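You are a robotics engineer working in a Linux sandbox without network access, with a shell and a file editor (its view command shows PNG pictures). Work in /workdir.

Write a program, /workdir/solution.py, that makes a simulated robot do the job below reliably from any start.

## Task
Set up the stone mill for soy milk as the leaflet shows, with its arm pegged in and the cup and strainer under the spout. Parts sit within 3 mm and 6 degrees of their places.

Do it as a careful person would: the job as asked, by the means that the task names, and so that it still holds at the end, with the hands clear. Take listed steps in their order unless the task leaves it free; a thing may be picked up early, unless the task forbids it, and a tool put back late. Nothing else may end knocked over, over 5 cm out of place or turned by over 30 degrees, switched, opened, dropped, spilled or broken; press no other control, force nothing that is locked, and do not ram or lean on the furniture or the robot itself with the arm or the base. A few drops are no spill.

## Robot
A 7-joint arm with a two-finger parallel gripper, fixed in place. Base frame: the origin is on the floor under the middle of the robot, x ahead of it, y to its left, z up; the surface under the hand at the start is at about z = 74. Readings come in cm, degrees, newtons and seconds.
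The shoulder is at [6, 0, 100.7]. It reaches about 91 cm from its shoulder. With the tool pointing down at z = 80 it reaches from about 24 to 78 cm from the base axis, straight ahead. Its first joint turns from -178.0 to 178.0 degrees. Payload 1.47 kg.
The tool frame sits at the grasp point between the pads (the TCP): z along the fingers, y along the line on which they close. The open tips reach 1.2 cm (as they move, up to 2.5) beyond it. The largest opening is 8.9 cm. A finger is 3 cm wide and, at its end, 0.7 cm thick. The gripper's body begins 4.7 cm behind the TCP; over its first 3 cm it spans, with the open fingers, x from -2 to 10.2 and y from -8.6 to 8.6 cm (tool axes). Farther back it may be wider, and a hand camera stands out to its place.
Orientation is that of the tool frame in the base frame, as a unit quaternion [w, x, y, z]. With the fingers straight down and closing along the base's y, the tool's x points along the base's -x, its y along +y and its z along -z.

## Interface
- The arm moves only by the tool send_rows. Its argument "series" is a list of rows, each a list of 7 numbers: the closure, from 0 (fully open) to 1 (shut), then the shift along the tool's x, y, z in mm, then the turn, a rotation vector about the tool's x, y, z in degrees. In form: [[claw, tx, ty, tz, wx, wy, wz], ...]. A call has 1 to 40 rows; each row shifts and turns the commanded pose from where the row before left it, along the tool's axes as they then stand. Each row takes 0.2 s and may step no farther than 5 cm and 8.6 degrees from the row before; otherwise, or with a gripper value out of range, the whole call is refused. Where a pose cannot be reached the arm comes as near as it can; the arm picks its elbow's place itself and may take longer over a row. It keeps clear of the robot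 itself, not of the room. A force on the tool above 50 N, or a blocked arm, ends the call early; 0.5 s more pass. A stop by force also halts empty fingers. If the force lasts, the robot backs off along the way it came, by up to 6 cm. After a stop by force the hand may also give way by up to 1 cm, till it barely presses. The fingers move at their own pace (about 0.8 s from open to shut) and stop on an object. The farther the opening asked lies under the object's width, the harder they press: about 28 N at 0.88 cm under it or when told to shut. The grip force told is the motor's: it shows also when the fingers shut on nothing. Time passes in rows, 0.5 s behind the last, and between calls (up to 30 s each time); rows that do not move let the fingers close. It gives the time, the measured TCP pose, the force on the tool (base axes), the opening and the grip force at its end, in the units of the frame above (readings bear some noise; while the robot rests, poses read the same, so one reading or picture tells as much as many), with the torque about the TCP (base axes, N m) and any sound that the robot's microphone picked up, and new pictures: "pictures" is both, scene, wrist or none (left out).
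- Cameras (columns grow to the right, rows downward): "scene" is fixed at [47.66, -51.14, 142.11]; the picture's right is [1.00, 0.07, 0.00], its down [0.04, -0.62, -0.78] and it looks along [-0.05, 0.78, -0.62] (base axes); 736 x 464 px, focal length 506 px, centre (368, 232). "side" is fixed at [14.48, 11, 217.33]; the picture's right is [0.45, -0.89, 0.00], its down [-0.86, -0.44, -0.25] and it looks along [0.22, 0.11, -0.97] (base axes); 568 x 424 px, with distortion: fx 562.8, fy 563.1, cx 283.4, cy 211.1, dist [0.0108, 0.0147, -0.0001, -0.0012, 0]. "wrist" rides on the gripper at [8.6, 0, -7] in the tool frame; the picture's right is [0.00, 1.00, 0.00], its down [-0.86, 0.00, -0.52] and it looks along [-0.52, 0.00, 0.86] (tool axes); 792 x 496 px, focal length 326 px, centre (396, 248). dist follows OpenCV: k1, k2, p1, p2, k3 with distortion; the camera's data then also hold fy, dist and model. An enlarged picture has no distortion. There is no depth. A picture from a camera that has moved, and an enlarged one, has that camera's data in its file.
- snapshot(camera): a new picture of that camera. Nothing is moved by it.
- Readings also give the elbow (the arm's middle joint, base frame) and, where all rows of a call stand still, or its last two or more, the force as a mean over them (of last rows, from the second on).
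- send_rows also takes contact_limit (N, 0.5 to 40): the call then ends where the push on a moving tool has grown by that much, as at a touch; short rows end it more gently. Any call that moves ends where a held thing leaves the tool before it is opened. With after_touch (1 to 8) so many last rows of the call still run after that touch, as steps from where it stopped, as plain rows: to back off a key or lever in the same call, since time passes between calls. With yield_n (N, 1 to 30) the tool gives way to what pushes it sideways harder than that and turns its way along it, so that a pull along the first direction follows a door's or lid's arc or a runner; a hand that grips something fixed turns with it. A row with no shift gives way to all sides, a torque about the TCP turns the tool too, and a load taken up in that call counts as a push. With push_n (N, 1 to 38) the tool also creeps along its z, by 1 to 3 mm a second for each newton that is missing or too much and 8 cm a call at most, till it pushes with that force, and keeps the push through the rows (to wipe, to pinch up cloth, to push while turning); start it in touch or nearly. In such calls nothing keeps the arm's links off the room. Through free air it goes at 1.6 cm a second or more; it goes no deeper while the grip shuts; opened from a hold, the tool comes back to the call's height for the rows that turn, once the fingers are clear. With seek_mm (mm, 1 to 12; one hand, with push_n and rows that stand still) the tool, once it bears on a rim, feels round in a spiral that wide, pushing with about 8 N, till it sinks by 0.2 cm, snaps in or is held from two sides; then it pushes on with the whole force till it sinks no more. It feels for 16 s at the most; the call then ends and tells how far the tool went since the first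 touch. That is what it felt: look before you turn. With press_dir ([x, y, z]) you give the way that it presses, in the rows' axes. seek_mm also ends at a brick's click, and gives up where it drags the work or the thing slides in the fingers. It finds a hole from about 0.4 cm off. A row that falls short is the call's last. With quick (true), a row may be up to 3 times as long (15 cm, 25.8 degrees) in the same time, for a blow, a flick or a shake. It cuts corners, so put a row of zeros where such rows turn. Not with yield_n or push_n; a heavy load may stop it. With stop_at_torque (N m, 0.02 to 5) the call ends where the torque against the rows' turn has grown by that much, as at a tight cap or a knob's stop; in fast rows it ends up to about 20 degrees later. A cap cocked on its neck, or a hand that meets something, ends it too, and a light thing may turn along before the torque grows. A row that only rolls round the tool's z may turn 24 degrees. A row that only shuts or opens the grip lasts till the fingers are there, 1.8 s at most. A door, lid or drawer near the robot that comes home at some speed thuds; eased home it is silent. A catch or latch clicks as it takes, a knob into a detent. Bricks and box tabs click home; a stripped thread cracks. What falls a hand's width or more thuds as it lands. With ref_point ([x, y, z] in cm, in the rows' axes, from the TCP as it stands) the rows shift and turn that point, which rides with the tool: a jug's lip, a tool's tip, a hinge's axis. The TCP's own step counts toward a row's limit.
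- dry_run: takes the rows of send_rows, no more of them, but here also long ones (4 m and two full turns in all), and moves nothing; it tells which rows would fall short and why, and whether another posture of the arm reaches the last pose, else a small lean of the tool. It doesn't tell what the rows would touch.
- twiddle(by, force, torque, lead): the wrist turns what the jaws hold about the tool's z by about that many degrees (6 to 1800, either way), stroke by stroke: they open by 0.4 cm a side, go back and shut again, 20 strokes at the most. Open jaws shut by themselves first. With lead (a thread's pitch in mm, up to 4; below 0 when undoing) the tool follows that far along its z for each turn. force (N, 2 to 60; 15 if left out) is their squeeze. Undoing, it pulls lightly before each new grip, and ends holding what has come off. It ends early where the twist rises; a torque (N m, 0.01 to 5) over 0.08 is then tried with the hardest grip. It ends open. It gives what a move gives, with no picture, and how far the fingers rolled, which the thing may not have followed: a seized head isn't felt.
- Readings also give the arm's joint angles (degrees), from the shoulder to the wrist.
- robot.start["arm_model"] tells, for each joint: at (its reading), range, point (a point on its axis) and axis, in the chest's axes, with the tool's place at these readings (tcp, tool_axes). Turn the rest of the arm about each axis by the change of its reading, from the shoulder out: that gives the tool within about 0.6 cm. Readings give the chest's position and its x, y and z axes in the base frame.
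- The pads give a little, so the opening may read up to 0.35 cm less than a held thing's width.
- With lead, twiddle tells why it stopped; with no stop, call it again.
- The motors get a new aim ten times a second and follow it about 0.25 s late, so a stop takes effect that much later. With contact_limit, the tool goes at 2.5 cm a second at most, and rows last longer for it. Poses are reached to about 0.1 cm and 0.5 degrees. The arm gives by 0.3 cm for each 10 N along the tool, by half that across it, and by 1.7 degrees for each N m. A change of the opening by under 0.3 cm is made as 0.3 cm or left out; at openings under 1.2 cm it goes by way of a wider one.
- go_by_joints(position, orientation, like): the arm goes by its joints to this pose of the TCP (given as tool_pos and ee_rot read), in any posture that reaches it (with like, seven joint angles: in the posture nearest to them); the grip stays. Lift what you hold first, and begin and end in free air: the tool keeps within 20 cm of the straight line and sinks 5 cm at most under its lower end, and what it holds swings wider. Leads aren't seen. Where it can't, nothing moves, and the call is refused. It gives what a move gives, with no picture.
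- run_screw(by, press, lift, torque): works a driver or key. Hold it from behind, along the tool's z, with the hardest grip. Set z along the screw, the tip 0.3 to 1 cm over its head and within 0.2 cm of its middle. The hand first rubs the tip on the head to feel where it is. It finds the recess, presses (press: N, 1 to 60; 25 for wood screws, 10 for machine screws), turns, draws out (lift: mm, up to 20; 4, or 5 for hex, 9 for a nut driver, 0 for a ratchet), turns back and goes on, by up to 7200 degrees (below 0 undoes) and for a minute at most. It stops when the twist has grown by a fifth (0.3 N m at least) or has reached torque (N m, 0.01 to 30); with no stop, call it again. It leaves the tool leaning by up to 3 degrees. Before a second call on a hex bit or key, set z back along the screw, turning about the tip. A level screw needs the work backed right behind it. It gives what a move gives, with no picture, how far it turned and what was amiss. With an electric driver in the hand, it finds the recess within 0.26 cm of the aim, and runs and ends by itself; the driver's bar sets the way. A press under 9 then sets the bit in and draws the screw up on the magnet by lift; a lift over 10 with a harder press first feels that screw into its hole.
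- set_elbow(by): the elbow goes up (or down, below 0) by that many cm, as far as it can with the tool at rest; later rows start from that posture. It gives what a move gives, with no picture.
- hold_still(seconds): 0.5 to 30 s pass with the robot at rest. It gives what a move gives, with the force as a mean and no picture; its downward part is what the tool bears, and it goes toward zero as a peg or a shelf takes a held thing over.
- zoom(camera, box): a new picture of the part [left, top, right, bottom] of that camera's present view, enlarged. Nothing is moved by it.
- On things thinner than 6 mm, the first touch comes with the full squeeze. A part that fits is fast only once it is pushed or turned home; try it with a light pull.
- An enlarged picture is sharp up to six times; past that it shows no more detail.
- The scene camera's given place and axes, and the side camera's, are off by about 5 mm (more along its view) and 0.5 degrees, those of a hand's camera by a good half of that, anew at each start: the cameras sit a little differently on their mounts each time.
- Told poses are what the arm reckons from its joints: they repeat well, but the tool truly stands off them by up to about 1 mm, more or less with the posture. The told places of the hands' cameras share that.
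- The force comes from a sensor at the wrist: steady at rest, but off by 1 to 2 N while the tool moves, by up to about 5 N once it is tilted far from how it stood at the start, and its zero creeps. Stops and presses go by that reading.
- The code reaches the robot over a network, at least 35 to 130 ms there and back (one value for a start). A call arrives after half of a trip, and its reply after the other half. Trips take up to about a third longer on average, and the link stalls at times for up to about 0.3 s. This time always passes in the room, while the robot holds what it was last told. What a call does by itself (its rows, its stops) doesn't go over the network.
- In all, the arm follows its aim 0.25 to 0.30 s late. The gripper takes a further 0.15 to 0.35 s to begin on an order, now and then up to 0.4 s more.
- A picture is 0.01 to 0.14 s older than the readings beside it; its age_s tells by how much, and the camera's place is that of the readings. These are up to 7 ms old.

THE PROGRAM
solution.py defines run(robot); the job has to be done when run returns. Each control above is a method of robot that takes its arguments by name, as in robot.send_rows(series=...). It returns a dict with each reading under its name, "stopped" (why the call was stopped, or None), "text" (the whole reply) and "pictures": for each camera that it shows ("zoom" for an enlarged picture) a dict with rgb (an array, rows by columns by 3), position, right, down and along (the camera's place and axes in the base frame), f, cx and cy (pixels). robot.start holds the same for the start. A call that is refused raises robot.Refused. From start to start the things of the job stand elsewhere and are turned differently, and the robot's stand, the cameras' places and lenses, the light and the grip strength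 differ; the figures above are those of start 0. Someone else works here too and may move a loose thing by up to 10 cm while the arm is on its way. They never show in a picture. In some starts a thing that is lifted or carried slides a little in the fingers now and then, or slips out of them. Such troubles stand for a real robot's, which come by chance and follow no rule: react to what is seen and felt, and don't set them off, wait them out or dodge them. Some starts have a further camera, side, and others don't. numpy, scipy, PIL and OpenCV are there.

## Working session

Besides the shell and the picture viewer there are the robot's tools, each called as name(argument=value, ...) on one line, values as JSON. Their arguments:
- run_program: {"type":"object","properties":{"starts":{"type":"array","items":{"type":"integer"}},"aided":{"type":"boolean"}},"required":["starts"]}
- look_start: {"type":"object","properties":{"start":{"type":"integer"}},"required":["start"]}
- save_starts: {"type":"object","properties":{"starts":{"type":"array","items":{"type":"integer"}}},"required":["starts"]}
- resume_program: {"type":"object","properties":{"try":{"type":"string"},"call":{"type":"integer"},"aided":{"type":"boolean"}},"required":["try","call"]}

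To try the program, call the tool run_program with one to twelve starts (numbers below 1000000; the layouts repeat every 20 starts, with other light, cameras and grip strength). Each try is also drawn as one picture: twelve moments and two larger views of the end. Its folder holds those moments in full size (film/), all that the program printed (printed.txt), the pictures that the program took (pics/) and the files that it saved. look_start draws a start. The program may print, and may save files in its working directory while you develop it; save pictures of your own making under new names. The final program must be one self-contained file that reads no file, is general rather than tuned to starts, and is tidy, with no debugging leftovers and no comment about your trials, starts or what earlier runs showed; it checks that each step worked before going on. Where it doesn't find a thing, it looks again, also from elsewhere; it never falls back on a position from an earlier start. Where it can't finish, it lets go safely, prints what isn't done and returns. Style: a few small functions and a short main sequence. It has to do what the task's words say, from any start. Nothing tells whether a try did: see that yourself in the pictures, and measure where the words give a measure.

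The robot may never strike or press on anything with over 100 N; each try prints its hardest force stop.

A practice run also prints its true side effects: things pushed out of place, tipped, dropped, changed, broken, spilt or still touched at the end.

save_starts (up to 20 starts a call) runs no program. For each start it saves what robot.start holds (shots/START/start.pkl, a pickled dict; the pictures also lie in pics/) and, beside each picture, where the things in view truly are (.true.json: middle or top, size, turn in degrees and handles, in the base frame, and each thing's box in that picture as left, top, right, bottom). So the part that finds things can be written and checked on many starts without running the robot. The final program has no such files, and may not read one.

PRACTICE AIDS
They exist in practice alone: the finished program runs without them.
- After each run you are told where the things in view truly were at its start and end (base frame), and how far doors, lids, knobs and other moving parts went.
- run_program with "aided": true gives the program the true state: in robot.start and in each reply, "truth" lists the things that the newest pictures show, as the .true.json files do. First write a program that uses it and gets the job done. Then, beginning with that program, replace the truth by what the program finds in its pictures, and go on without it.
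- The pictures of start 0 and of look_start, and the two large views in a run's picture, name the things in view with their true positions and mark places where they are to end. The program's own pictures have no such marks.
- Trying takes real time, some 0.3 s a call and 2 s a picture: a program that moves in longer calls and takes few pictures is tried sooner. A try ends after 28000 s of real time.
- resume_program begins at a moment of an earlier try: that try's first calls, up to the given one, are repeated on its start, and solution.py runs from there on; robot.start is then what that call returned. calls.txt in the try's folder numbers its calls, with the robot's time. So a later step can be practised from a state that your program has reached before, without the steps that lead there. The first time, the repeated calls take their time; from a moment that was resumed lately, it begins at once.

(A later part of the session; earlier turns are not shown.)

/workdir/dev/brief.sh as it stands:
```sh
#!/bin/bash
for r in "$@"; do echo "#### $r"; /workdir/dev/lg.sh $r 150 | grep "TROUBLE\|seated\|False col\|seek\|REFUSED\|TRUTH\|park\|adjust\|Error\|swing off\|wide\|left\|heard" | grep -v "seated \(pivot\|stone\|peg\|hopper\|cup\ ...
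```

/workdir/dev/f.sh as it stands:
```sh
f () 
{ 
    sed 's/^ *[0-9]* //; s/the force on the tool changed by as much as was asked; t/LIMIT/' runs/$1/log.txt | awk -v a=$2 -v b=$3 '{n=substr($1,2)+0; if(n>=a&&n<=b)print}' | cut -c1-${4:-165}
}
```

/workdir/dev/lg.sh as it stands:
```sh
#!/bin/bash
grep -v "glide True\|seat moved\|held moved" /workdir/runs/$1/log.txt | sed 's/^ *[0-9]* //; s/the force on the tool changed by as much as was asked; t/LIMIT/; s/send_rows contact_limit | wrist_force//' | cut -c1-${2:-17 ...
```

```bash
cd /workdir; dev/brief.sh 020_start202 | cut -c1-170 | head -70; for r in 40 33 49 305 313 314 318 301; do dev/brief.sh 020_start$r | grep -v "swing off.* $\|seated handle True" | cut -c1-170 | head -24; done
```

```text
#### 020_start202
c57   TRUTH MOVED pivot [28.1, 63.5, 74.6] 90 -> [30.2, 64.2, 74.6] 90
c74 park pivot
c107  swing off: from [96 27 1 58 -8 90 -83] asked [96 33 -2 48 -3 97 -41] got [98 25 -2 62 -6 86 -48] 
c107  TROUBLE the arm was stopped on its way
c142  swing off: from [93 28 7 58 -12 89 -81] asked [92 32 6 51 -7 94 -39] got [94 23 4 66 -8 82 -46] 
c142  TROUBLE the arm was stopped on its way
c151   swing off: from [33 5 -8 88 13 90 44] asked [17 4 0 92 18 91 92] got [29 4 -12 92 18 92 92] 
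c152   swing off: from [29 4 -12 92 18 92 92] asked [9 3 0 95 23 93 139] got [25 3 -16 95 23 93 139] 
c181  TROUBLE the tool did not get there
c191   swing off: from [81 -4 -0 112 -40 79 41] asked [46 -1 -1 104 -9 86 90] got [60 -0 -15 104 -9 86 90] 
c213  swing off: from [92 28 9 56 -13 90 -82] asked [92 32 7 50 -8 95 -40] got [93 24 6 63 -8 85 -45] 
c213  TROUBLE the arm was stopped on its way
c262  ! send_rows | wrist_force: [0.1, -0.4, 0.7] | heard: thud | stops so far: 6, the hardest at 74 N | stopped in row 4: the held thing left the too
c263  TROUBLE it has slipped out
c333  swing off: from [19 15 -8 124 66 95 -100] asked [-1 17 3 126 77 98 -144] got [10 17 -9 126 79 101 -144] HELD
c334  swing off: from [10 17 -9 126 79 101 -144] asked [-1 25 3 125 76 96 -150] got [12 25 -11 125 79 101 -151] HELD
c373  ! send_rows | wrist_force: [0.9, 0.5, 0.3] | stops so far: 6, the hardest at 74 N | stopped in row 4: the held thing left the tool; the commande
c374  TROUBLE it has slipped out
c403   swing off: from [80 -4 1 113 -40 79 40] asked [45 -1 1 105 -7 80 25] got [62 -1 -16 105 -8 80 26] 
c425  ! send_rows | wrist_force: [1.4, 0.5, 0.3] | stops so far: 6, the hardest at 74 N | stopped in row 11: the held thing left the tool; the command
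c426  TROUBLE it has slipped out
c485  swing off: from [54 7 -8 112 1 61 -11] asked [36 1 1 119 -0 60 35] got [50 1 -12 119 0 60 34] HELD
c505 seated stone False [0.15 80.39]  [0.08 0.09 -0.08]
c559  swing off: from [58 6 0 113 2 64 -44] asked [35 13 5 104 4 68 -88] got [48 13 -10 104 8 68 -91] HELD
c560  swing off: from [48 13 -10 104 8 68 -91] asked [17 19 4 95 6 73 -133] got [30 20 -11 95 12 73 -137] HELD
c561  swing off: from [30 20 -11 95 12 73 -137] asked [17 20 4 97 6 69 -134] got [30 21 -11 96 12 70 -138] HELD
c587 swing off: from [33 -2 -13 112 15 69 -28] asked [16 -3 -3 116 27 69 7] got [28 -4 -15 116 26 68 8] 
c686 seated handle True [0.05 0.35] swivel 0.52 [0.03 -0.05 0.00]
c797  swing off: from [4 20 -3 100 1 59 -14] asked [45 27 -3 89 1 63 -5] got [32 28 14 90 -7 63 0] HELD
c798  swing off: from [32 28 14 90 -7 63 0] asked [45 28 -3 91 1 60 -5] got [32 29 14 91 -7 61 0] HELD
c847  ! send_rows | wrist_force: [1.6, 0.5, 0.9] | heard: thud | stops so far: 6, the hardest at 74 N | stopped in row 12: the held thing left the too
c848  TROUBLE it has slipped out
if _n[0]>_cap[0]: raise RuntimeError('dev cap on calls')
RuntimeError: dev cap on calls
#### 020_start40
c71  swing off: from [75 10 3 121 0 50 78] asked [35 12 1 111 -0 57 64] got [52 12 -17 111 4 57 61] HELD
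c92 seated pivot True [0.23 10.56]  [-0.05 -0.20 -0.10]
c156  swing off: from [69 20 -2 93 3 69 -106] asked [48 27 6 82 1 75 -57] got [64 28 -15 82 10 76 -63] HELD
c157  swing off: from [64 28 -15 82 10 76 -63] asked [35 34 5 71 2 81 -10] got [55 36 -26 71 20 83 -19] HELD
c158  swing off: from [55 36 -26 71 20 83 -19] asked [22 41 3 61 4 87 37] got [43 46 -37 59 30 91 25] HELD
c159  swing off: from [43 46 -37 59 30 91 25] asked [22 41 3 66 4 82 36] got [45 46 -36 65 30 86 24] HELD
c250  swing off: from [66 -1 6 115 0 66 -2] asked [26 24 2 83 -0 74 -3] got [40 24 -15 83 7 75 -8] HELD
c251  swing off: from [40 24 -15 83 7 75 -8] asked [26 24 2 87 -0 70 -3] got [40 25 -15 86 7 71 -7] HELD
c337  swing off: from [1 35 2 59 -2 86 19] asked [43 33 3 62 -2 85 -32] got [30 35 24 62 -13 85 -26] HELD
c338  swing off: from [30 35 24 62 -13 85 -26] asked [43 34 3 78 -2 68 -31] got [28 36 23 78 -15 68 -24] HELD
c384  swing off: from [5 26 13 78 6 71 -22] asked [40 21 3 86 9 61 -39] got [22 23 25 86 -2 61 -33] HELD
c385  swing off: from [22 23 25 86 -2 61 -33] asked [39 27 4 97 10 44 -41] got [22 29 24 98 -4 43 -33] HELD
c410 seated strainer False [0.29 0.46]  [-0.28 -0.01 0.06]
#### 020_start33
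c58  swing off: from [83 20 3 108 -2 52 72] asked [49 18 2 103 -1 59 72] got [63 18 -13 104 5 59 68] HELD
c78 seated pivot True [0.24 3.74]  [0.02 -0.01 -0.24]
c139  swing off: from [70 21 -14 92 12 66 123] asked [37 6 -2 113 12 60 95] got [54 7 -20 112 14 60 93] HELD
c140  swing off: from [54 7 -20 112 14 60 93] asked [37 8 -2 116 12 55 94] got [53 8 -19 115 15 56 91] HELD
c187  swing off: from [76 67 0 40 0 74 85] asked [76 70 1 3 0 107 85] got [75 49 3 42 -2 89 86] HELD
c188  swing off: from [75 49 3 42 -2 89 86] asked [64 63 1 22 15 107 41] got [61 57 13 32 5 101 43] HELD
c189  swing off: from [61 57 13 32 5 101 43] asked [52 55 1 41 30 107 -2] got [44 56 24 42 13 104 4] HELD
c190  swing off: from [44 56 24 42 13 104 4] asked [40 48 1 60 45 106 -46] got [22 51 34 62 24 98 -37] HELD
c191  swing off: from [22 51 34 62 24 98 -37] asked [28 40 1 79 60 106 -90] got [0 49 44 81 36 92 -79] HELD
c192  swing off: from [0 49 44 81 36 92 -79] asked [16 33 1 99 74 106 -133] got [-24 46 54 101 51 83 -123] HELD
c193  swing off: from [-24 46 54 101 51 83 -123] asked [16 36 1 98 74 105 -137] got [-22 50 52 101 49 81 -126] HELD
c239  swing off: from [78 24 3 77 -1 80 7] asked [39 6 1 100 2 72 12] got [52 7 -13 100 4 73 11] HELD
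c240  swing off: from [52 7 -13 100 4 73 11] asked [39 8 1 109 2 62 12] got [51 8 -12 109 4 62 10] HELD
c282  swing off: from [23 39 -3 70 2 72 5] asked [52 15 -1 95 0 70 -4] got [41 16 12 95 -4 70 -1] HELD
c311 park cup
c323   swing off: from [12 53 -1 32 6 84 -31] asked [36 35 1 60 16 87 -75] got [26 36 18 62 6 84 -71] HELD
c324   swing off: from [26 36 18 62 6 84 -71] asked [60 19 3 86 26 90 -121] got [33 22 37 87 15 86 -113] HELD
c325   swing off: from [33 22 37 87 15 86 -113] asked [61 29 3 102 28 66 -131] got [34 34 34 103 10 61 -120] HELD
c355  swing off: from [65 38 -13 70 15 81 -28] asked [48 47 -4 54 3 78 20] got [59 49 -26 54 20 80 13] HELD
c356  swing off: from [59 49 -26 54 20 80 13] asked [48 47 -4 57 3 76 20] got [59 50 -26 56 20 78 13] HELD
c422 seated strainer True [0.26 0.55]  [0.25 0.05 0.02]
c445  swing off: from [39 31 -6 92 4 57 115] asked [46 37 -8 76 5 67 67] got [38 37 5 77 -3 67 71] HELD
c446  swing off: from [38 37 5 77 -3 67 71] asked [48 43 -4 60 3 77 20] got [38 44 14 59 -10 78 26] HELD
#### 020_start49
c59  ! send_rows | wrist_force: [-0.2, -0.3, -0.1] | stopped in row 4: the held thing left the tool; the commanded pose is now t |
c60  TROUBLE it has slipped out
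c106  swing off: from [80 21 7 107 -3 52 -32] asked [39 22 1 98 -1 61 -2] got [56 22 -19 98 8 61 -8] HELD
c148  ! send_rows | wrist_force: [0.4, 0.4, -0.2] | stopped in row 4: the held thing left the tool; the commanded pose is now t |
c149  TROUBLE it has slipped out
c239  swing off: from [56 9 -9 102 7 70 80] asked [21 15 0 93 10 73 81] got [41 16 -22 94 17 73 76] HELD
c240  swing off: from [41 16 -22 94 17 73 76] asked [21 18 0 101 11 62 79] got [40 19 -21 101 19 64 74] HELD
c337  swing off: from [76 34 -2 67 1 79 149] asked [30 14 -2 96 4 70 137] got [44 14 -18 97 8 69 134] HELD
c338  swing off: from [44 14 -18 97 8 69 134] asked [30 15 -2 100 4 65 136] got [43 16 -17 99 9 66 133] HELD
c511  swing off: from [7 60 3 42 6 88 88] asked [24 53 -3 48 7 85 48] got [17 53 13 48 -6 85 53] HELD
c512  swing off: from [17 53 13 48 -6 85 53] asked [39 46 -3 53 2 81 10] got [27 47 21 53 -15 82 17] HELD
#### 020_start305
c51  TRUTH MOVED stone [54.3, 13.5, 77.3] 10 -> [60.4, 11.9, 76.5] 0
c64  swing off: from [16 -4 -9 132 -1 52 -106] asked [-9 -5 -1 132 -0 53 -133] got [8 -6 -18 132 -2 54 -131] HELD
c152  ! send_rows | wrist_force: [-0.1, 0.5, 0.1] | stopped in row 5: the held thing left the tool; the commanded pose is now t |
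c153  TROUBLE it has slipped out
c209  swing off: from [26 24 6 87 -22 94 -115] asked [11 17 10 96 -24 85 -65] got [23 16 -4 97 -20 84 -67] HELD
c210  swing off: from [23 16 -4 97 -20 84 -67] asked [2 9 7 106 -24 75 -15] got [19 9 -12 107 -21 73 -17] HELD
c211  swing off: from [19 9 -12 107 -21 73 -17] asked [-7 2 4 116 -23 65 34] got [15 2 -19 117 -23 64 34] HELD
c212  swing off: from [15 2 -19 117 -23 64 34] asked [-17 -6 1 127 -23 55 84] got [8 -6 -23 126 -26 56 86] HELD
c213  swing off: from [8 -6 -23 126 -26 56 86] asked [-17 -4 0 129 -25 50 85] got [7 -4 -23 129 -27 50 87] HELD
c266 park peg
c278   swing off: from [44 14 10 132 -4 34 49] asked [55 18 2 126 -1 35 22] got [43 19 15 126 -8 36 26] HELD
c305  swing off: from [40 6 -6 102 14 86 58] asked [12 10 1 102 26 94 11] got [25 10 -13 102 28 95 10] HELD
c306  swing off: from [25 10 -13 102 28 95 10] asked [-8 14 1 103 39 102 -38] got [7 15 -17 103 42 105 -40] HELD
c307  swing off: from [7 15 -17 103 42 105 -40] asked [-29 18 0 104 52 111 -86] got [-9 20 -23 103 56 116 -89] HELD
c308  swing off: from [-9 20 -23 103 56 116 -89] asked [-50 23 0 105 65 119 -134] got [-29 25 -24 104 70 126 -137] HELD
c309  swing off: from [-29 25 -24 104 70 126 -137] asked [-49 31 0 106 61 114 -144] got [-28 34 -25 105 68 123 -148] HELD
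c354  swing off: from [11 -16 8 124 2 72 -12] asked [-23 -3 -0 111 2 73 -12] got [-10 -3 -14 111 1 73 -12] HELD
c355  swing off: from [-10 -3 -14 111 1 73 -12] asked [-23 -1 -0 119 2 62 -12] got [-10 -1 -14 119 2 62 -12] HELD
c443  swing off: from [-49 51 2 64 0 66 -33] asked [-9 20 2 100 -1 60 -24] got [-19 20 14 100 -6 61 -21] HELD
c487  swing off: from [-42 16 6 108 12 56 -35] asked [-5 21 -2 99 1 60 -25] got [-19 21 15 99 -6 60 -21] HELD
c488  swing off: from [-19 21 15 99 -6 60 -21] asked [-5 22 -2 101 1 57 -26] got [-21 23 17 100 -8 58 -20] HELD
c538  swing off: from [-38 -2 2 112 0 70 47] asked [-19 1 -7 108 1 71 88] got [-34 1 6 108 1 71 88] HELD
c539  swing off: from [-34 1 6 108 1 71 88] asked [-8 4 -10 105 1 71 128] got [-27 4 10 105 -0 72 129] HELD
#### 020_start313
c57  swing off: from [82 21 4 106 -2 52 72] asked [48 19 2 102 -1 59 71] got [62 19 -13 102 4 60 68] HELD
c139  swing off: from [68 19 -13 90 11 71 121] asked [34 5 -2 110 11 64 93] got [51 5 -20 110 13 65 91] HELD
c140  swing off: from [51 5 -20 110 13 65 91] asked [34 8 -2 116 12 56 91] got [51 8 -20 116 15 56 89] HELD
c187  swing off: from [76 66 1 41 -1 73 85] asked [76 70 1 3 -1 107 85] got [76 49 2 42 -1 89 85] HELD
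c189  swing off: from [62 60 12 28 5 103 43] asked [52 55 1 41 29 106 -2] got [44 56 23 43 14 103 3] HELD
c190  swing off: from [44 56 23 43 14 103 3] asked [40 48 1 60 44 106 -46] got [24 52 33 61 24 99 -37] HELD
c191  swing off: from [24 52 33 61 24 99 -37] asked [28 41 1 79 59 106 -90] got [1 48 43 81 37 92 -79] HELD
c192  swing off: from [1 48 43 81 37 92 -79] asked [16 33 1 98 75 106 -133] got [-22 45 52 101 52 83 -124] HELD
c193  swing off: from [-22 45 52 101 52 83 -124] asked [17 37 1 98 74 105 -137] got [-20 49 50 100 50 82 -126] HELD
c241  swing off: from [81 23 -0 76 0 81 110] asked [42 6 -2 100 1 74 108] got [56 6 -16 100 3 74 107] HELD
c242  swing off: from [56 6 -16 100 3 74 107] asked [42 8 -2 109 2 62 108] got [55 8 -15 109 4 63 107] HELD
c285  swing off: from [18 38 5 64 -3 78 -52] asked [49 16 3 95 -1 70 -48] got [36 16 18 95 -6 70 -44] HELD
c320 park cup
c333   swing off: from [14 50 -2 38 -0 79 -14] asked [38 32 0 66 14 80 -62] got [25 33 20 66 3 79 -56] HELD
c334   swing off: from [25 33 20 66 3 79 -56] asked [61 13 2 95 29 80 -110] got [28 16 41 96 20 76 -104] HELD
c335   swing off: from [28 16 41 96 20 76 -104] asked [61 26 4 109 34 57 -123] got [33 30 36 110 16 52 -111] HELD
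c365  swing off: from [67 41 -13 64 11 85 -46] asked [48 48 -4 53 3 79 5] got [58 50 -25 52 19 81 -2] HELD
c366  swing off: from [58 50 -25 52 19 81 -2] asked [48 48 -4 55 3 77 5] got [58 50 -25 54 19 79 -2] HELD
c458  swing off: from [39 31 -6 92 4 57 115] asked [46 38 -8 76 5 67 66] got [37 37 5 76 -4 67 71] HELD
c459  swing off: from [37 37 5 76 -4 67 71] asked [48 44 -4 59 3 77 20] got [38 45 14 58 -10 78 26] HELD
#### 020_start314
c58  swing off: from [56 10 0 123 0 48 146] asked [30 -0 0 130 0 51 147] got [42 -0 -12 130 0 50 147] HELD
c59  swing off: from [42 -0 -12 130 0 50 147] asked [2 -11 0 137 0 53 148] got [30 -12 -26 137 -7 54 153] HELD
c140  swing off: from [51 -1 0 121 -0 60 19] asked [18 2 -1 117 4 64 33] got [32 2 -16 118 5 64 33] HELD
c141  swing off: from [32 2 -16 118 5 64 33] asked [-17 4 -1 114 9 68 48] got [12 4 -32 114 10 69 47] HELD
c142  swing off: from [12 4 -32 114 10 69 47] asked [-17 6 -1 117 9 64 47] got [12 7 -32 117 12 65 45] HELD
c176 park peg
c188   swing off: from [40 24 8 114 -5 42 -37] asked [40 17 -0 126 0 37 -89] got [26 18 14 126 -7 37 -84] HELD
c214  swing off: from [34 -3 4 105 -0 78 -1] asked [-1 8 2 106 31 100 22] got [14 9 -14 106 32 101 20] HELD
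c215  swing off: from [14 9 -14 106 32 101 20] asked [-38 20 1 107 62 122 45] got [-11 23 -31 106 68 130 41] HELD
c216  swing off: from [-11 23 -31 106 68 130 41] asked [-38 25 1 108 59 118 39] got [-12 28 -30 107 65 128 34] HELD
c264  swing off: from [52 -28 1 139 -0 69 -121] asked [0 0 4 124 33 92 -132] got [33 1 -29 124 33 92 -132] HELD
c266  swing off: from [33 1 -29 124 33 92 -132] asked [-45 29 2 108 64 115 -140] got [-12 36 -39 106 75 131 -146] HELD
c267  swing off: from [-12 36 -39 106 75 131 -146] asked [-45 34 2 107 62 112 -145] got [-13 41 -37 105 74 130 -151] HELD
c314  swing off: from [-24 -8 -1 118 0 71 -10] asked [3 -15 1 124 0 71 -17] got [-9 -16 11 124 3 71 -19] HELD
c315  swing off: from [-9 -16 11 124 3 71 -19] asked [3 -14 1 129 0 65 -17] got [-9 -15 11 130 3 65 -19] HELD
c356  swing off: from [-19 7 5 107 -1 65 -68] asked [9 12 -2 102 0 67 -28] got [-4 12 12 102 -3 66 -26] HELD
c357  swing off: from [-4 12 12 102 -3 66 -26] asked [9 14 -2 107 1 58 -28] got [-4 14 12 108 -3 58 -25] HELD
c401  ! send_rows | wrist_force: [0.8, 0.3, 0.5] | heard: thud | stopped in row 8: the held thing left the tool; the commanded pose is now t |
c402  TROUBLE it has slipped out
c448  ! send_rows | wrist_force: [0.6, 0.0, 0.3] | heard: thud | stopped in row 7: the held thing left the tool; the commanded pose is now t |
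c449  TROUBLE it has slipped out
c509  swing off: from [-32 5 5 120 -1 55 87] asked [-8 10 -2 113 0 56 37] got [-24 11 15 113 -4 56 40] HELD
c510  swing off: from [-24 11 15 113 -4 56 40] asked [9 16 -1 107 0 58 -13] got [-20 18 30 106 -10 59 -6] HELD
#### 020_start318
c100  swing off: from [65 27 -4 86 2 67 -20] asked [52 25 4 89 -2 66 24] got [65 25 -12 89 5 67 19] HELD
c101  swing off: from [65 25 -12 89 5 67 19] asked [46 23 3 91 -1 66 64] got [64 24 -20 91 8 67 58] HELD
c102  swing off: from [64 24 -20 91 8 67 58] asked [40 21 2 93 -1 66 105] got [67 23 -31 94 12 66 96] HELD
c140  swing off: from [72 60 -6 51 12 70 -30] asked [66 57 2 51 -4 78 24] got [75 58 -17 50 12 79 18] HELD
c141  swing off: from [75 58 -17 50 12 79 18] asked [65 53 -1 51 -11 86 75] got [80 56 -32 52 14 86 65] HELD
c142  swing off: from [80 56 -32 52 14 86 65] asked [64 50 -3 51 -18 94 126] got [82 56 -45 51 13 93 112] HELD
c190  swing off: from [83 26 -5 93 -16 75 -13] asked [75 35 1 84 -36 88 34] got [88 36 -17 85 -27 84 29] HELD
c191  swing off: from [88 36 -17 85 -27 84 29] asked [75 45 -2 75 -53 100 80] got [94 50 -32 77 -35 91 72] HELD
c192  swing off: from [94 50 -32 77 -35 91 72] asked [75 55 -5 67 -70 113 125] got [98 64 -47 70 -41 95 115] HELD
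c328  swing off: from [10 38 -3 62 2 80 -7] asked [22 24 -2 82 1 75 -53] got [13 24 10 82 -4 74 -50] HELD
c329  swing off: from [13 24 10 82 -4 74 -50] asked [34 9 -1 102 1 69 -99] got [14 10 21 102 -3 69 -96] HELD
c330  swing off: from [14 10 21 102 -3 69 -96] asked [46 -5 1 122 0 63 -145] got [19 -6 27 122 3 63 -148] HELD
c331  swing off: from [19 -6 27 122 3 63 -148] asked [46 -2 1 128 0 54 -145] got [19 -2 28 128 1 54 -146] HELD
c372  swing off: from [5 13 0 102 0 65 -55] asked [26 4 0 113 0 63 -100] got [13 4 13 113 -1 63 -99] HELD
c373  swing off: from [13 4 13 113 -1 63 -99] asked [46 -5 1 124 0 62 -145] got [24 -6 23 124 3 62 -147] HELD
c374  swing off: from [24 -6 23 124 3 62 -147] asked [46 -0 1 130 -0 50 -145] got [24 0 23 130 -0 50 -145] HELD
#### 020_start301
c63  swing off: from [30 17 4 112 -2 54 -146] asked [-13 -5 -1 131 -0 53 -147] got [3 -5 -17 131 -2 54 -145] HELD
c76  ! send_rows push_n seek_mm | wrist_force: [0.7, 0.4, 1.4] | mean force: [-0.69, 1.33, 4.86] | the tool went since the first touch: [-0.14, 0.08, 
c90 seated pivot True [0.20 6.34]  [0.00 0.13 -0.14]
c108  swing off: from [16 3 -2 119 5 67 111] asked [-15 -6 -1 128 -0 59 121] got [0 -6 -16 127 -2 59 123] HELD
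c147  swing off: from [28 -4 -3 139 -7 44 -55] asked [7 -23 1 148 -12 52 -103] got [22 -24 -13 148 -19 53 -97] HELD
c194  swing off: from [12 -27 -1 156 10 62 -144] asked [-16 -4 -1 119 11 76 -138] got [-1 -5 -16 119 10 76 -137] HELD
c239  swing off: from [38 -23 6 151 -10 62 139] asked [4 -12 0 131 -14 70 132] got [19 -13 -14 131 -17 70 134] HELD
c418  swing off: from [-56 13 -1 130 23 41 -113] asked [-33 -25 0 147 17 52 -70] got [-45 -26 12 146 22 54 -75] HELD
```

```bash
cd /workdir && . dev/f.sh; f 020_start202 74 146 215 | grep -v "glide True" | head -60; f 020_start202 176 183 215; f 020_start202 205 262 215 | grep -v "glide True" | head -50
```

```text
c74 seen pivot True col 0.85 edge 0.90 [30.42 64.01 74.65] tilt 90.5 yaw -130.5 | truth[30.3 64.0 74.6] 90 -130.0
c74 plan pivot 2 6.72 g 2.83 w 1.2 gap 0.45 tilt 0 beta 90 at [2.20 0.00 3.00]
c74 plan pivot 1 2.97 g 2.21 w 1.2 gap 0.45 tilt 15 beta 105 at [2.31 0.00 2.14]
c74 park pivot
c74  plan pivot 2 3.59 g 2.49 w 1.2 gap 0.45 tilt 0 beta 90 at [2.20 0.00 2.36]
c74  plan pivot 2 5.07 g 2.00 w 1.2 gap 0.8 tilt 0 beta 90 at [2.05 0.00 -0.52]
c74  take_hold pivot
c75   grip 2.1 -> 2.07 0.1 F [-0.3 0.3 0.0]
c79   seen pivot True col 0.84 edge 0.91 [30.39 64.06 74.61] tilt 90.5 yaw 139.5 | truth[30.3 64.0 74.6] 90 -130.0
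c83   grip 0 -> 1.16 27.7 F [-0.4 0.0 -0.3]
c83  set_down
c91   seen pivot True col 0.53 edge 0.81 [1.62 60.32 75.73] tilt 98.3 yaw 93.9 | truth[1.5 61.0 76.6] 94 -177.0
c91   held moved [-8.1 0.5 9.7] [0.0 -8.4 0.2] w 1.16
c94   grip 2.1 -> 2.07 0.1 F [-0.5 0.3 -0.1]
c103 seen pivot True col 0.82 edge 0.73 [1.62 62.13 74.63] tilt 91.0 yaw 177.8 | truth[1.6 62.0 74.6] 90 -176.0
c103 plan pivot 2 5.25 g 2.00 w 1.2 gap 0.8 tilt 1 beta 90 at [2.05 0.00 3.32]
c103 take_hold pivot
c104  grip 2.8 -> 2.75 0.0 F [-0.3 0.0 0.1]
c107  ! go_by_joints | wrist_force: [0.6, -1.1, 0.7] | stops so far: 1, the hardest at 60 N | stopped: the force on the tool passed its limit at 60 N (the readings are f |
c107  swing off: from [96 27 1 58 -8 90 -83] asked [96 33 -2 48 -3 97 -41] got [98 25 -2 62 -6 86 -48] 
c107  TROUBLE the arm was stopped on its way
c107 recover pivot
c107  survey_mill
c109   ! send_rows | wrist_force: [3.7, -9.8, -1.9] | out of reach, approached as far as the arm can: row 3 (row 3: the arm is st | stops so far: 2, the hardest at 60 N | stopped in row 4: the force on the tool pass
c109   glide False miss [1.5 3.6 -213.7] [1.0 -0.4 2.5] F [3.7 -9.8 -1.9]
c123   seen basin True col 0.73 edge 0.57 [44.69 32.20 79.92] tilt 0.0 yaw 62.2 | truth[44.7 32.1 79.9] 0 63.0
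c123  survey_parts
c130   find stone 1.37 [30.3 49.9 77.4]
c130   find arm 1.57 [17.7 47.4 75.8]
c130   find handle 1.89 [32.0 62.0 75.4]
c130   find peg 1.48 [19.2 63.1 76.2]
c130   find pivot 1.64 [1.3 62.3 74.0]
c138 seen pivot True col 0.77 edge 0.70 [1.62 62.14 74.64] tilt 90.1 yaw 2.3 | truth[1.6 62.0 74.6] 90 -176.0
c138 plan pivot 2 5.35 g 2.00 w 1.2 gap 0.8 tilt 0 beta 90 at [2.05 0.00 -0.52]
c138 take_hold pivot
c139  grip 2.8 -> 2.75 0.1 F [-0.2 0.1 0.3]
c142  ! go_by_joints | wrist_force: [3.3, -7.3, 2.3] | stops so far: 3, the hardest at 60 N | stopped: the force on the tool passed its limit at 60 N (the readings are f |
c142  swing off: from [93 28 7 58 -12 89 -81] asked [92 32 6 51 -7 94 -39] got [94 23 4 66 -8 82 -46] 
c142  TROUBLE the arm was stopped on its way
c142 recover pivot
c142  survey_mill
c144   ! send_rows | wrist_force: [2.8, -9.0, -0.1] | out of reach, approached as far as the arm can: row 4 (row 4: the arm is st | stops so far: 4, the hardest at 60 N | stopped in row 5: the force on the tool pass
c144   glide False miss [-0.0 3.4 -208.6] [1.0 -0.2 3.4] F [2.8 -9.0 -0.1]
c176 seen pivot True col 0.91 edge 0.80 [1.63 62.15 74.55] tilt 90.4 yaw -176.0 | truth[1.6 62.0 74.6] 90 -176.0
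c176 plan pivot 2 6.18 g 2.66 w 1.2 gap 0.8 tilt 0 beta 90 at [2.20 0.00 3.32]
c176 take_hold pivot
c177  grip 2.8 -> 2.75 0.1 F [-0.1 -0.3 -0.1]
c181  ! send_rows contact_limit | wrist_force: [1.8, -3.7, 0.9] | stops so far: 4, the hardest at 60 N | stopped in row 2: LIMITh |
c181  glide False miss [0.4 0.9 235.3] [1.0 0.6 -0.4] F [1.8 -3.7 0.9]
c181  TROUBLE the tool did not get there
c181 recover pivot
c181  survey_mill
c182   glide True miss [0.5 -0.8 -5.1] [-1.3 -0.0 -0.2] F [4.6 -7.7 -4.4]
c209 seen pivot True col 0.93 edge 0.86 [1.63 62.18 74.58] tilt 89.9 yaw -176.1 | truth[1.6 62.0 74.6] 90 -176.0
c209 plan pivot 2 5.81 g 2.00 w 1.2 gap 0.8 tilt 0 beta 90 at [2.05 0.00 -0.52]
c209 take_hold pivot
c210  grip 2.8 -> 2.75 0.1 F [0.1 -0.1 0.3]
c213  ! go_by_joints | wrist_force: [1.2, -1.4, -0.4] | stops so far: 5, the hardest at 60 N | stopped: the force on the tool passed its limit at 60 N (the readings are f |
c213  swing off: from [92 28 9 56 -13 90 -82] asked [92 32 7 50 -8 95 -40] got [93 24 6 63 -8 85 -45] 
c213  TROUBLE the arm was stopped on its way
c213 recover pivot
c213  survey_mill
c215   ! send_rows | wrist_force: [3.3, -7.8, 2.8] | out of reach, approached as far as the arm can: row 4 (row 4: the arm is st | stops so far: 6, the hardest at 74 N | stopped in row 5: the force on the tool passe
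c215   glide False miss [1.3 4.0 -209.9] [1.0 -0.1 3.4] F [3.3 -7.8 2.8]
c228   seen basin True col 0.83 edge 0.60 [44.67 32.19 79.91] tilt 0.0 yaw 62.2 | truth[44.7 32.1 79.9] 0 63.0
c228  survey_parts
c237   find stone 1.42 [30.3 50.0 77.5]
c237   find arm 1.53 [17.8 47.3 75.7]
c237   find handle 1.88 [32.0 62.0 75.4]
c237   find peg 1.28 [19.2 63.0 76.3]
c237   find pivot 1.70 [1.5 62.4 74.5]
c246 seen pivot True col 0.81 edge 0.63 [1.59 62.15 74.55] tilt 89.7 yaw -178.5 | truth[1.6 62.0 74.6] 90 -176.0
c246 plan pivot 2 6.81 g 2.66 w 1.2 gap 0.8 tilt 0 beta 90 at [2.20 0.00 -0.52]
c246 take_hold pivot
c247  grip 2.8 -> 2.75 0.0 F [0.3 0.1 -0.1]
c253  seen pivot True col 0.81 edge 0.68 [1.60 62.11 74.58] tilt 90.3 yaw -88.5 | truth[1.6 62.0 74.6] 90 -176.0
c257  grip 0 -> 1.16 28.8 F [0.6 -0.1 0.6]
c257 insert pivot
c262  ! send_rows | wrist_force: [0.1, -0.4, 0.7] | heard: thud | stops so far: 6, the hardest at 74 N | stopped in row 4: the held thing left the tool; the commanded pose is now t |
```

View /workdir/runs/020_start202/film.png

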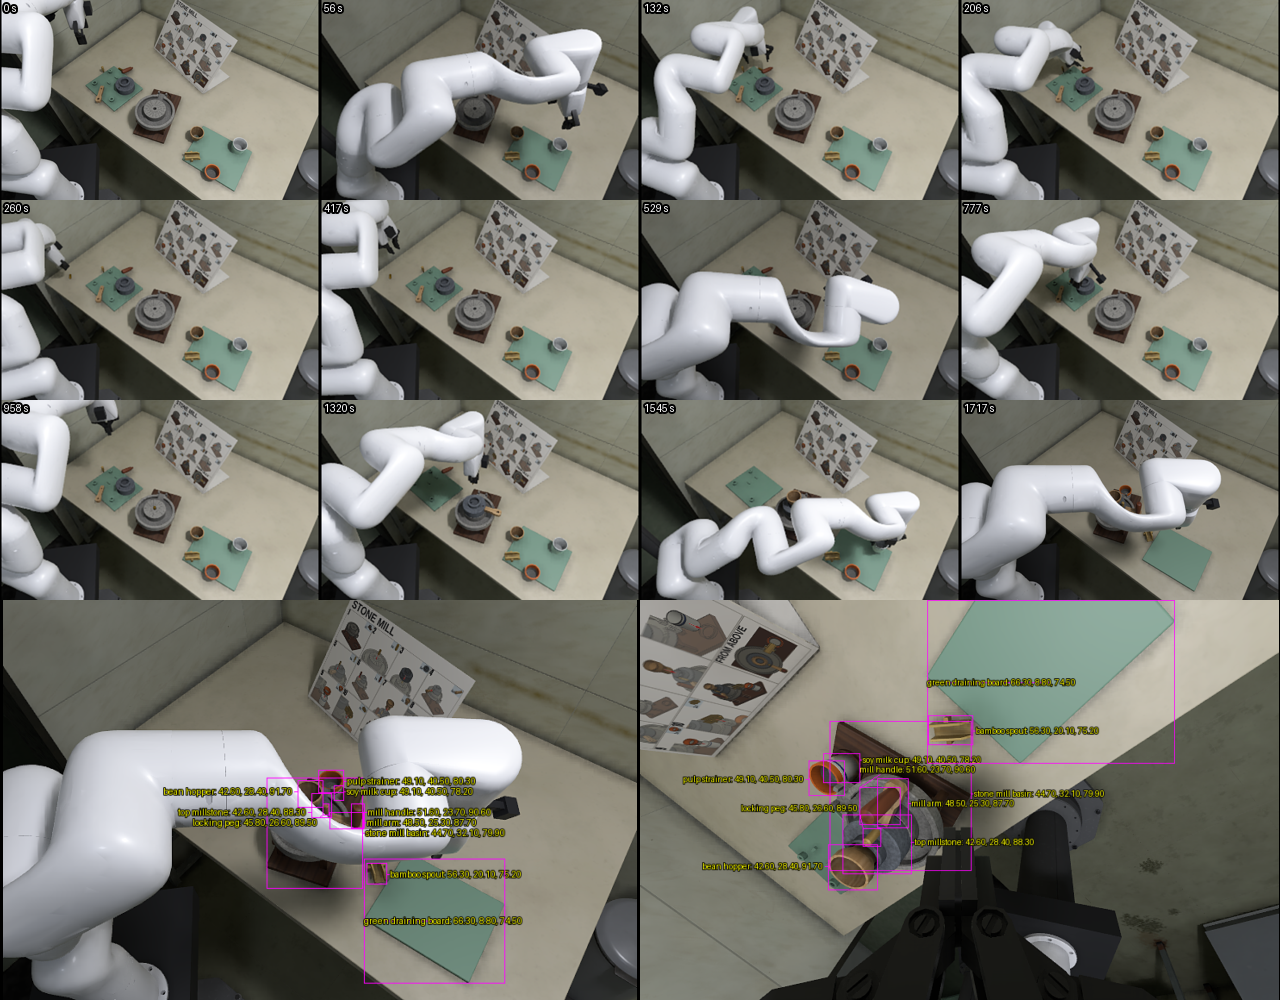

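```bash
cd /workdir; wc -l src/*.py; cat src/f_plan.py
```

```text
  275 src/a_geometry.py
  154 src/b_models.py
  155 src/c_vision.py
  227 src/d_search.py
   65 src/e_arm.py
  142 src/f_plan.py
  167 src/g_rig.py
  272 src/h_look.py
  358 src/i_work.py
 1815 total


# ---------------------------------------------------------------- planning

Grasp = namedtuple("Grasp", "cost tool width gap", defaults=[0.8])


class Relief:
    """The heights of everything in the room, with the wall behind the table and the cabinet at its left end."""
    CELL, CORNER = 0.15, np.array([-75, -100])

    def __init__(self, table, bodies, floor=TABLE):
        self.back, self.grown = inverse(table), {}
        self.heights = np.full((1100, 1000), floor, np.float32)
        left, rear = self.cells(apply(table, (1 - TABLE_SIZE[0] / 2, TABLE_SIZE[1] / 2 - 1, 0)))
        if bodies:
            self.heights[:left], self.heights[:, rear:] = 300, 300
        for body in bodies:
            points = apply(body.pose, np.vstack([body.shape.skin, body.shape.creases])[:, :3])
            np.maximum.at(self.heights, self.cells(points), points[:, 2])

    def cells(self, points):
        flat = (points @ self.back[:2, :3].T + (self.back[:2, 3] - self.CORNER)) / self.CELL
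        return tuple(np.clip(flat[..., k].astype(np.int32), 0, self.heights.shape[k] - 1) for k in (0, 1))

    def top(self, points, margin):
        """The height of the highest thing within the margin of each point."""
        if margin not in self.grown:
            size = 2 * round(margin / self.CELL) + 1
            kernel = cv2.getStructuringElement(cv2.MORPH_ELLIPSE if 0.3 < margin < 3 else cv2.MORPH_RECT, (size, size))
            self.grown[margin] = cv2.dilate(self.heights, kernel)
        return self.grown[margin][self.cells(points)]

    def rise(self, points, margin):
        """How far each set of points must rise to keep the margin."""
        return (self.top(points, margin) - points[..., 2]).max(-1) + 0.8 * margin

    def hand_rise(self, tools, width, limit, margins=(0.13, 0.6)):
        """How far each tool pose must rise to keep the margins of fingers and hand, exact up to the limit."""
        rise = np.full(len(tools), -np.inf)
        for stride in 9, 1:
            for points, margin in zip(hand_points(round(min(width, 8.8), 1)), margins):
                fair = rise <= limit
                if fair.any():
                    rise[fair] = np.maximum(rise[fair], self.rise(apply(tools[fair], points[::stride]), margin))
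        return rise


def pinches(shape, turned):
    """The ways in which the pads can take the shape with the tool turned like this."""
    turned = pose(shape.centre * abs(turned[:3, 1])) @ turned
    x, y, z, _, facing, _ = moved(inverse(turned), shape.skin).T
    pace, found = max(0.25, shape.radius / 10), []
    for middle in spread([x.min() - 1], [x.max() + 1], 1.3 * pace)[:, 0]:
        for tip in np.arange(z.min() + 0.45, min(z.min() + 5, z.max() + 0.7), 0.6 * pace):
            half = abs(y[(abs(x - middle) < 1.7) & (z < tip + 0.1)]).max(initial=0)
            touch = (abs(x - middle) < 1.45) & (tip - 3.5 < z) & (z < tip - 0.2) & (y < 0.05 - half) & (facing < -0.97)
            if touch.sum() > 2 and half < 3.8:
                centre = np.array([x[touch].mean(), 0, z[touch].mean()])
                extent = np.hypot(np.ptp(x[touch]), np.ptp(z[touch])) + shape.step
                lever = np.linalg.norm(apply(turned, centre) - shape.centre)
                inset = min(1.5 - abs(centre[0] - middle), tip - 0.15 - centre[2])
                cost = 1 / extent + 0.1 * lever + 0.2 / inset + 0.05 * abs(tip - 1.3 - centre[2])
                found.append(Grasp(cost, turned @ shift(middle, 0, tip - tip_reach(2 * half)), round(2 * half, 1)))
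    return found


@lru_cache(None)
def grasps(name):
    """The grasps of a part, as tool poses in its frame, in groups of one orientation."""
    leans = [turn(Y, 180 + lean) for lean in range(-165 if name in ("arm", "spout") else 0, 181, 15)]
    edgewise = [ON_EDGE @ lean for lean in leans] if name == "arm" else [ON_EDGE] * (name in PINS)
    groups = [sorted(pinches(SHAPES[name], turned), key=lambda grasp: grasp.cost) for turned in leans + edgewise]
    groups = [[grasp._replace(tool=spin @ grasp.tool @ roll) for grasp in group] for group in groups if group
              for roll in (np.eye(4), turn(Z, 180)) for spin in (SPINS if name == "stone" else SPINS[:1])]
    # The camera should look towards the end that goes in first, at the part's origin, rather than stand over it.
    return [[grasp._replace(cost=grasp.cost + 0.08 * max(inverse(grasp.tool)[0, 3], 0)) for grasp in group] for group in groups]


def stance_costs(arm, near, relief, tools):
    """The posture for each tool pose and its cost, which is infinite if the arm can't work there."""
    tilt = np.degrees(np.arccos(np.clip(-tools[:, 2, 2], -1, 1)))
    postures, costs, fair = np.zeros((len(tools), 7)), np.full(len(tools), np.inf), tilt < 95
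    if fair.any():
        postures[fair], costs[fair] = arm.reach(tools[fair], near)
        costs[relief.rise(arm.links(postures), 7.5) > 0] = np.inf
    return postures, costs + 0.008 * tilt + np.maximum(-tools[:, 2, 0], 0)


class Site:
    """The equivalent poses in which a part lies or is to lie; the hand may let it fall, or need room to approach."""

    def __init__(self, poses, shape, table, others, fall=0.0, approach=()):
        self.poses, self.fall, self.stops, self.relief = poses, fall, (np.eye(4), *approach), Relief(table, others)
        self.checks = [(self.relief, np.eye(4), 0), (self.relief, np.eye(4), 2),
                       (Relief(table, [Body(shape, poses[0])]), np.eye(4), 2)]
        self.checks += [(self.relief, offset, 0) for offset in approach]

    def stances(self, arm, near, tool):
        """The cost of the arm's posture at each of the poses, or on the approach if that is worse."""
        return np.max([stance_costs(arm, near, self.relief, offset @ self.poses @ tool)[1] for offset in self.stops], 0)

    def rise(self, tools, grasp):
        """How far the hand must stay above the tool poses to shut and open there."""
        rise = np.zeros(len(tools))
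        for relief, offset, gaps in self.checks:
            fair = rise <= self.fall
            if fair.any():
                width = grasp.width + gaps * grasp.gap
                rise[fair] = np.maximum(rise[fair], relief.hand_rise(offset @ tools[fair], width, self.fall))
        return rise

    def costs(self, grasp, among):
        """The cost of the lack of room for the hand, at the poses that are among the given ones."""
        tools, rise = self.poses @ grasp.tool, np.full(len(self.poses), np.inf)
        rise[among] = self.rise(tools[among], grasp)
        fair = rise <= self.fall
        tight = self.relief.hand_rise(tools[fair], grasp.width + 2 * grasp.gap, 1.2, (0.45, 1.5))
        rise[fair], rise[~fair] = rise[fair] + 0.5 * np.clip(tight, 0, 1.2), np.inf
        return rise


def plan_grasp(name, sites, arm, near, noise):
    """The cheapest grasp that serves at all the sites: its cost, itself, and the pose picked at each site."""
    groups = [([site.stances(arm, near, group[0].tool) + noise(len(site.poses)) for site in sites], group)
              for group in grasps(name) if all((site.poses @ group[0].tool)[:, 2, 2].min() < 0.08 for site in sites)]
    best = 30, None, None
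    for stances, group in sorted(groups, key=lambda pair: sum(map(min, pair[0]))):
        for grasp in group + [grasp._replace(cost=grasp.cost + 0.5, gap=0.45) for grasp in group]:
            total, picked = grasp.cost + sum(map(min, stances)), []
            for site, stance in zip(sites, stances):
                if total < best[0]:
                    costs = stance - stance.min()
                    costs += site.costs(grasp, total + costs < best[0])
                    total += costs.min()
                    picked.append(site.poses[costs.argmin()])
            if total < best[0]:
                tools = [offset @ T @ grasp.tool for site, T in zip(sites, picked) for offset in (shift(z=4), *site.stops)]
                if np.isinf(arm.reach(np.array(tools), near)[1]).any():
                    break
                best = total, grasp, picked
    return best
```

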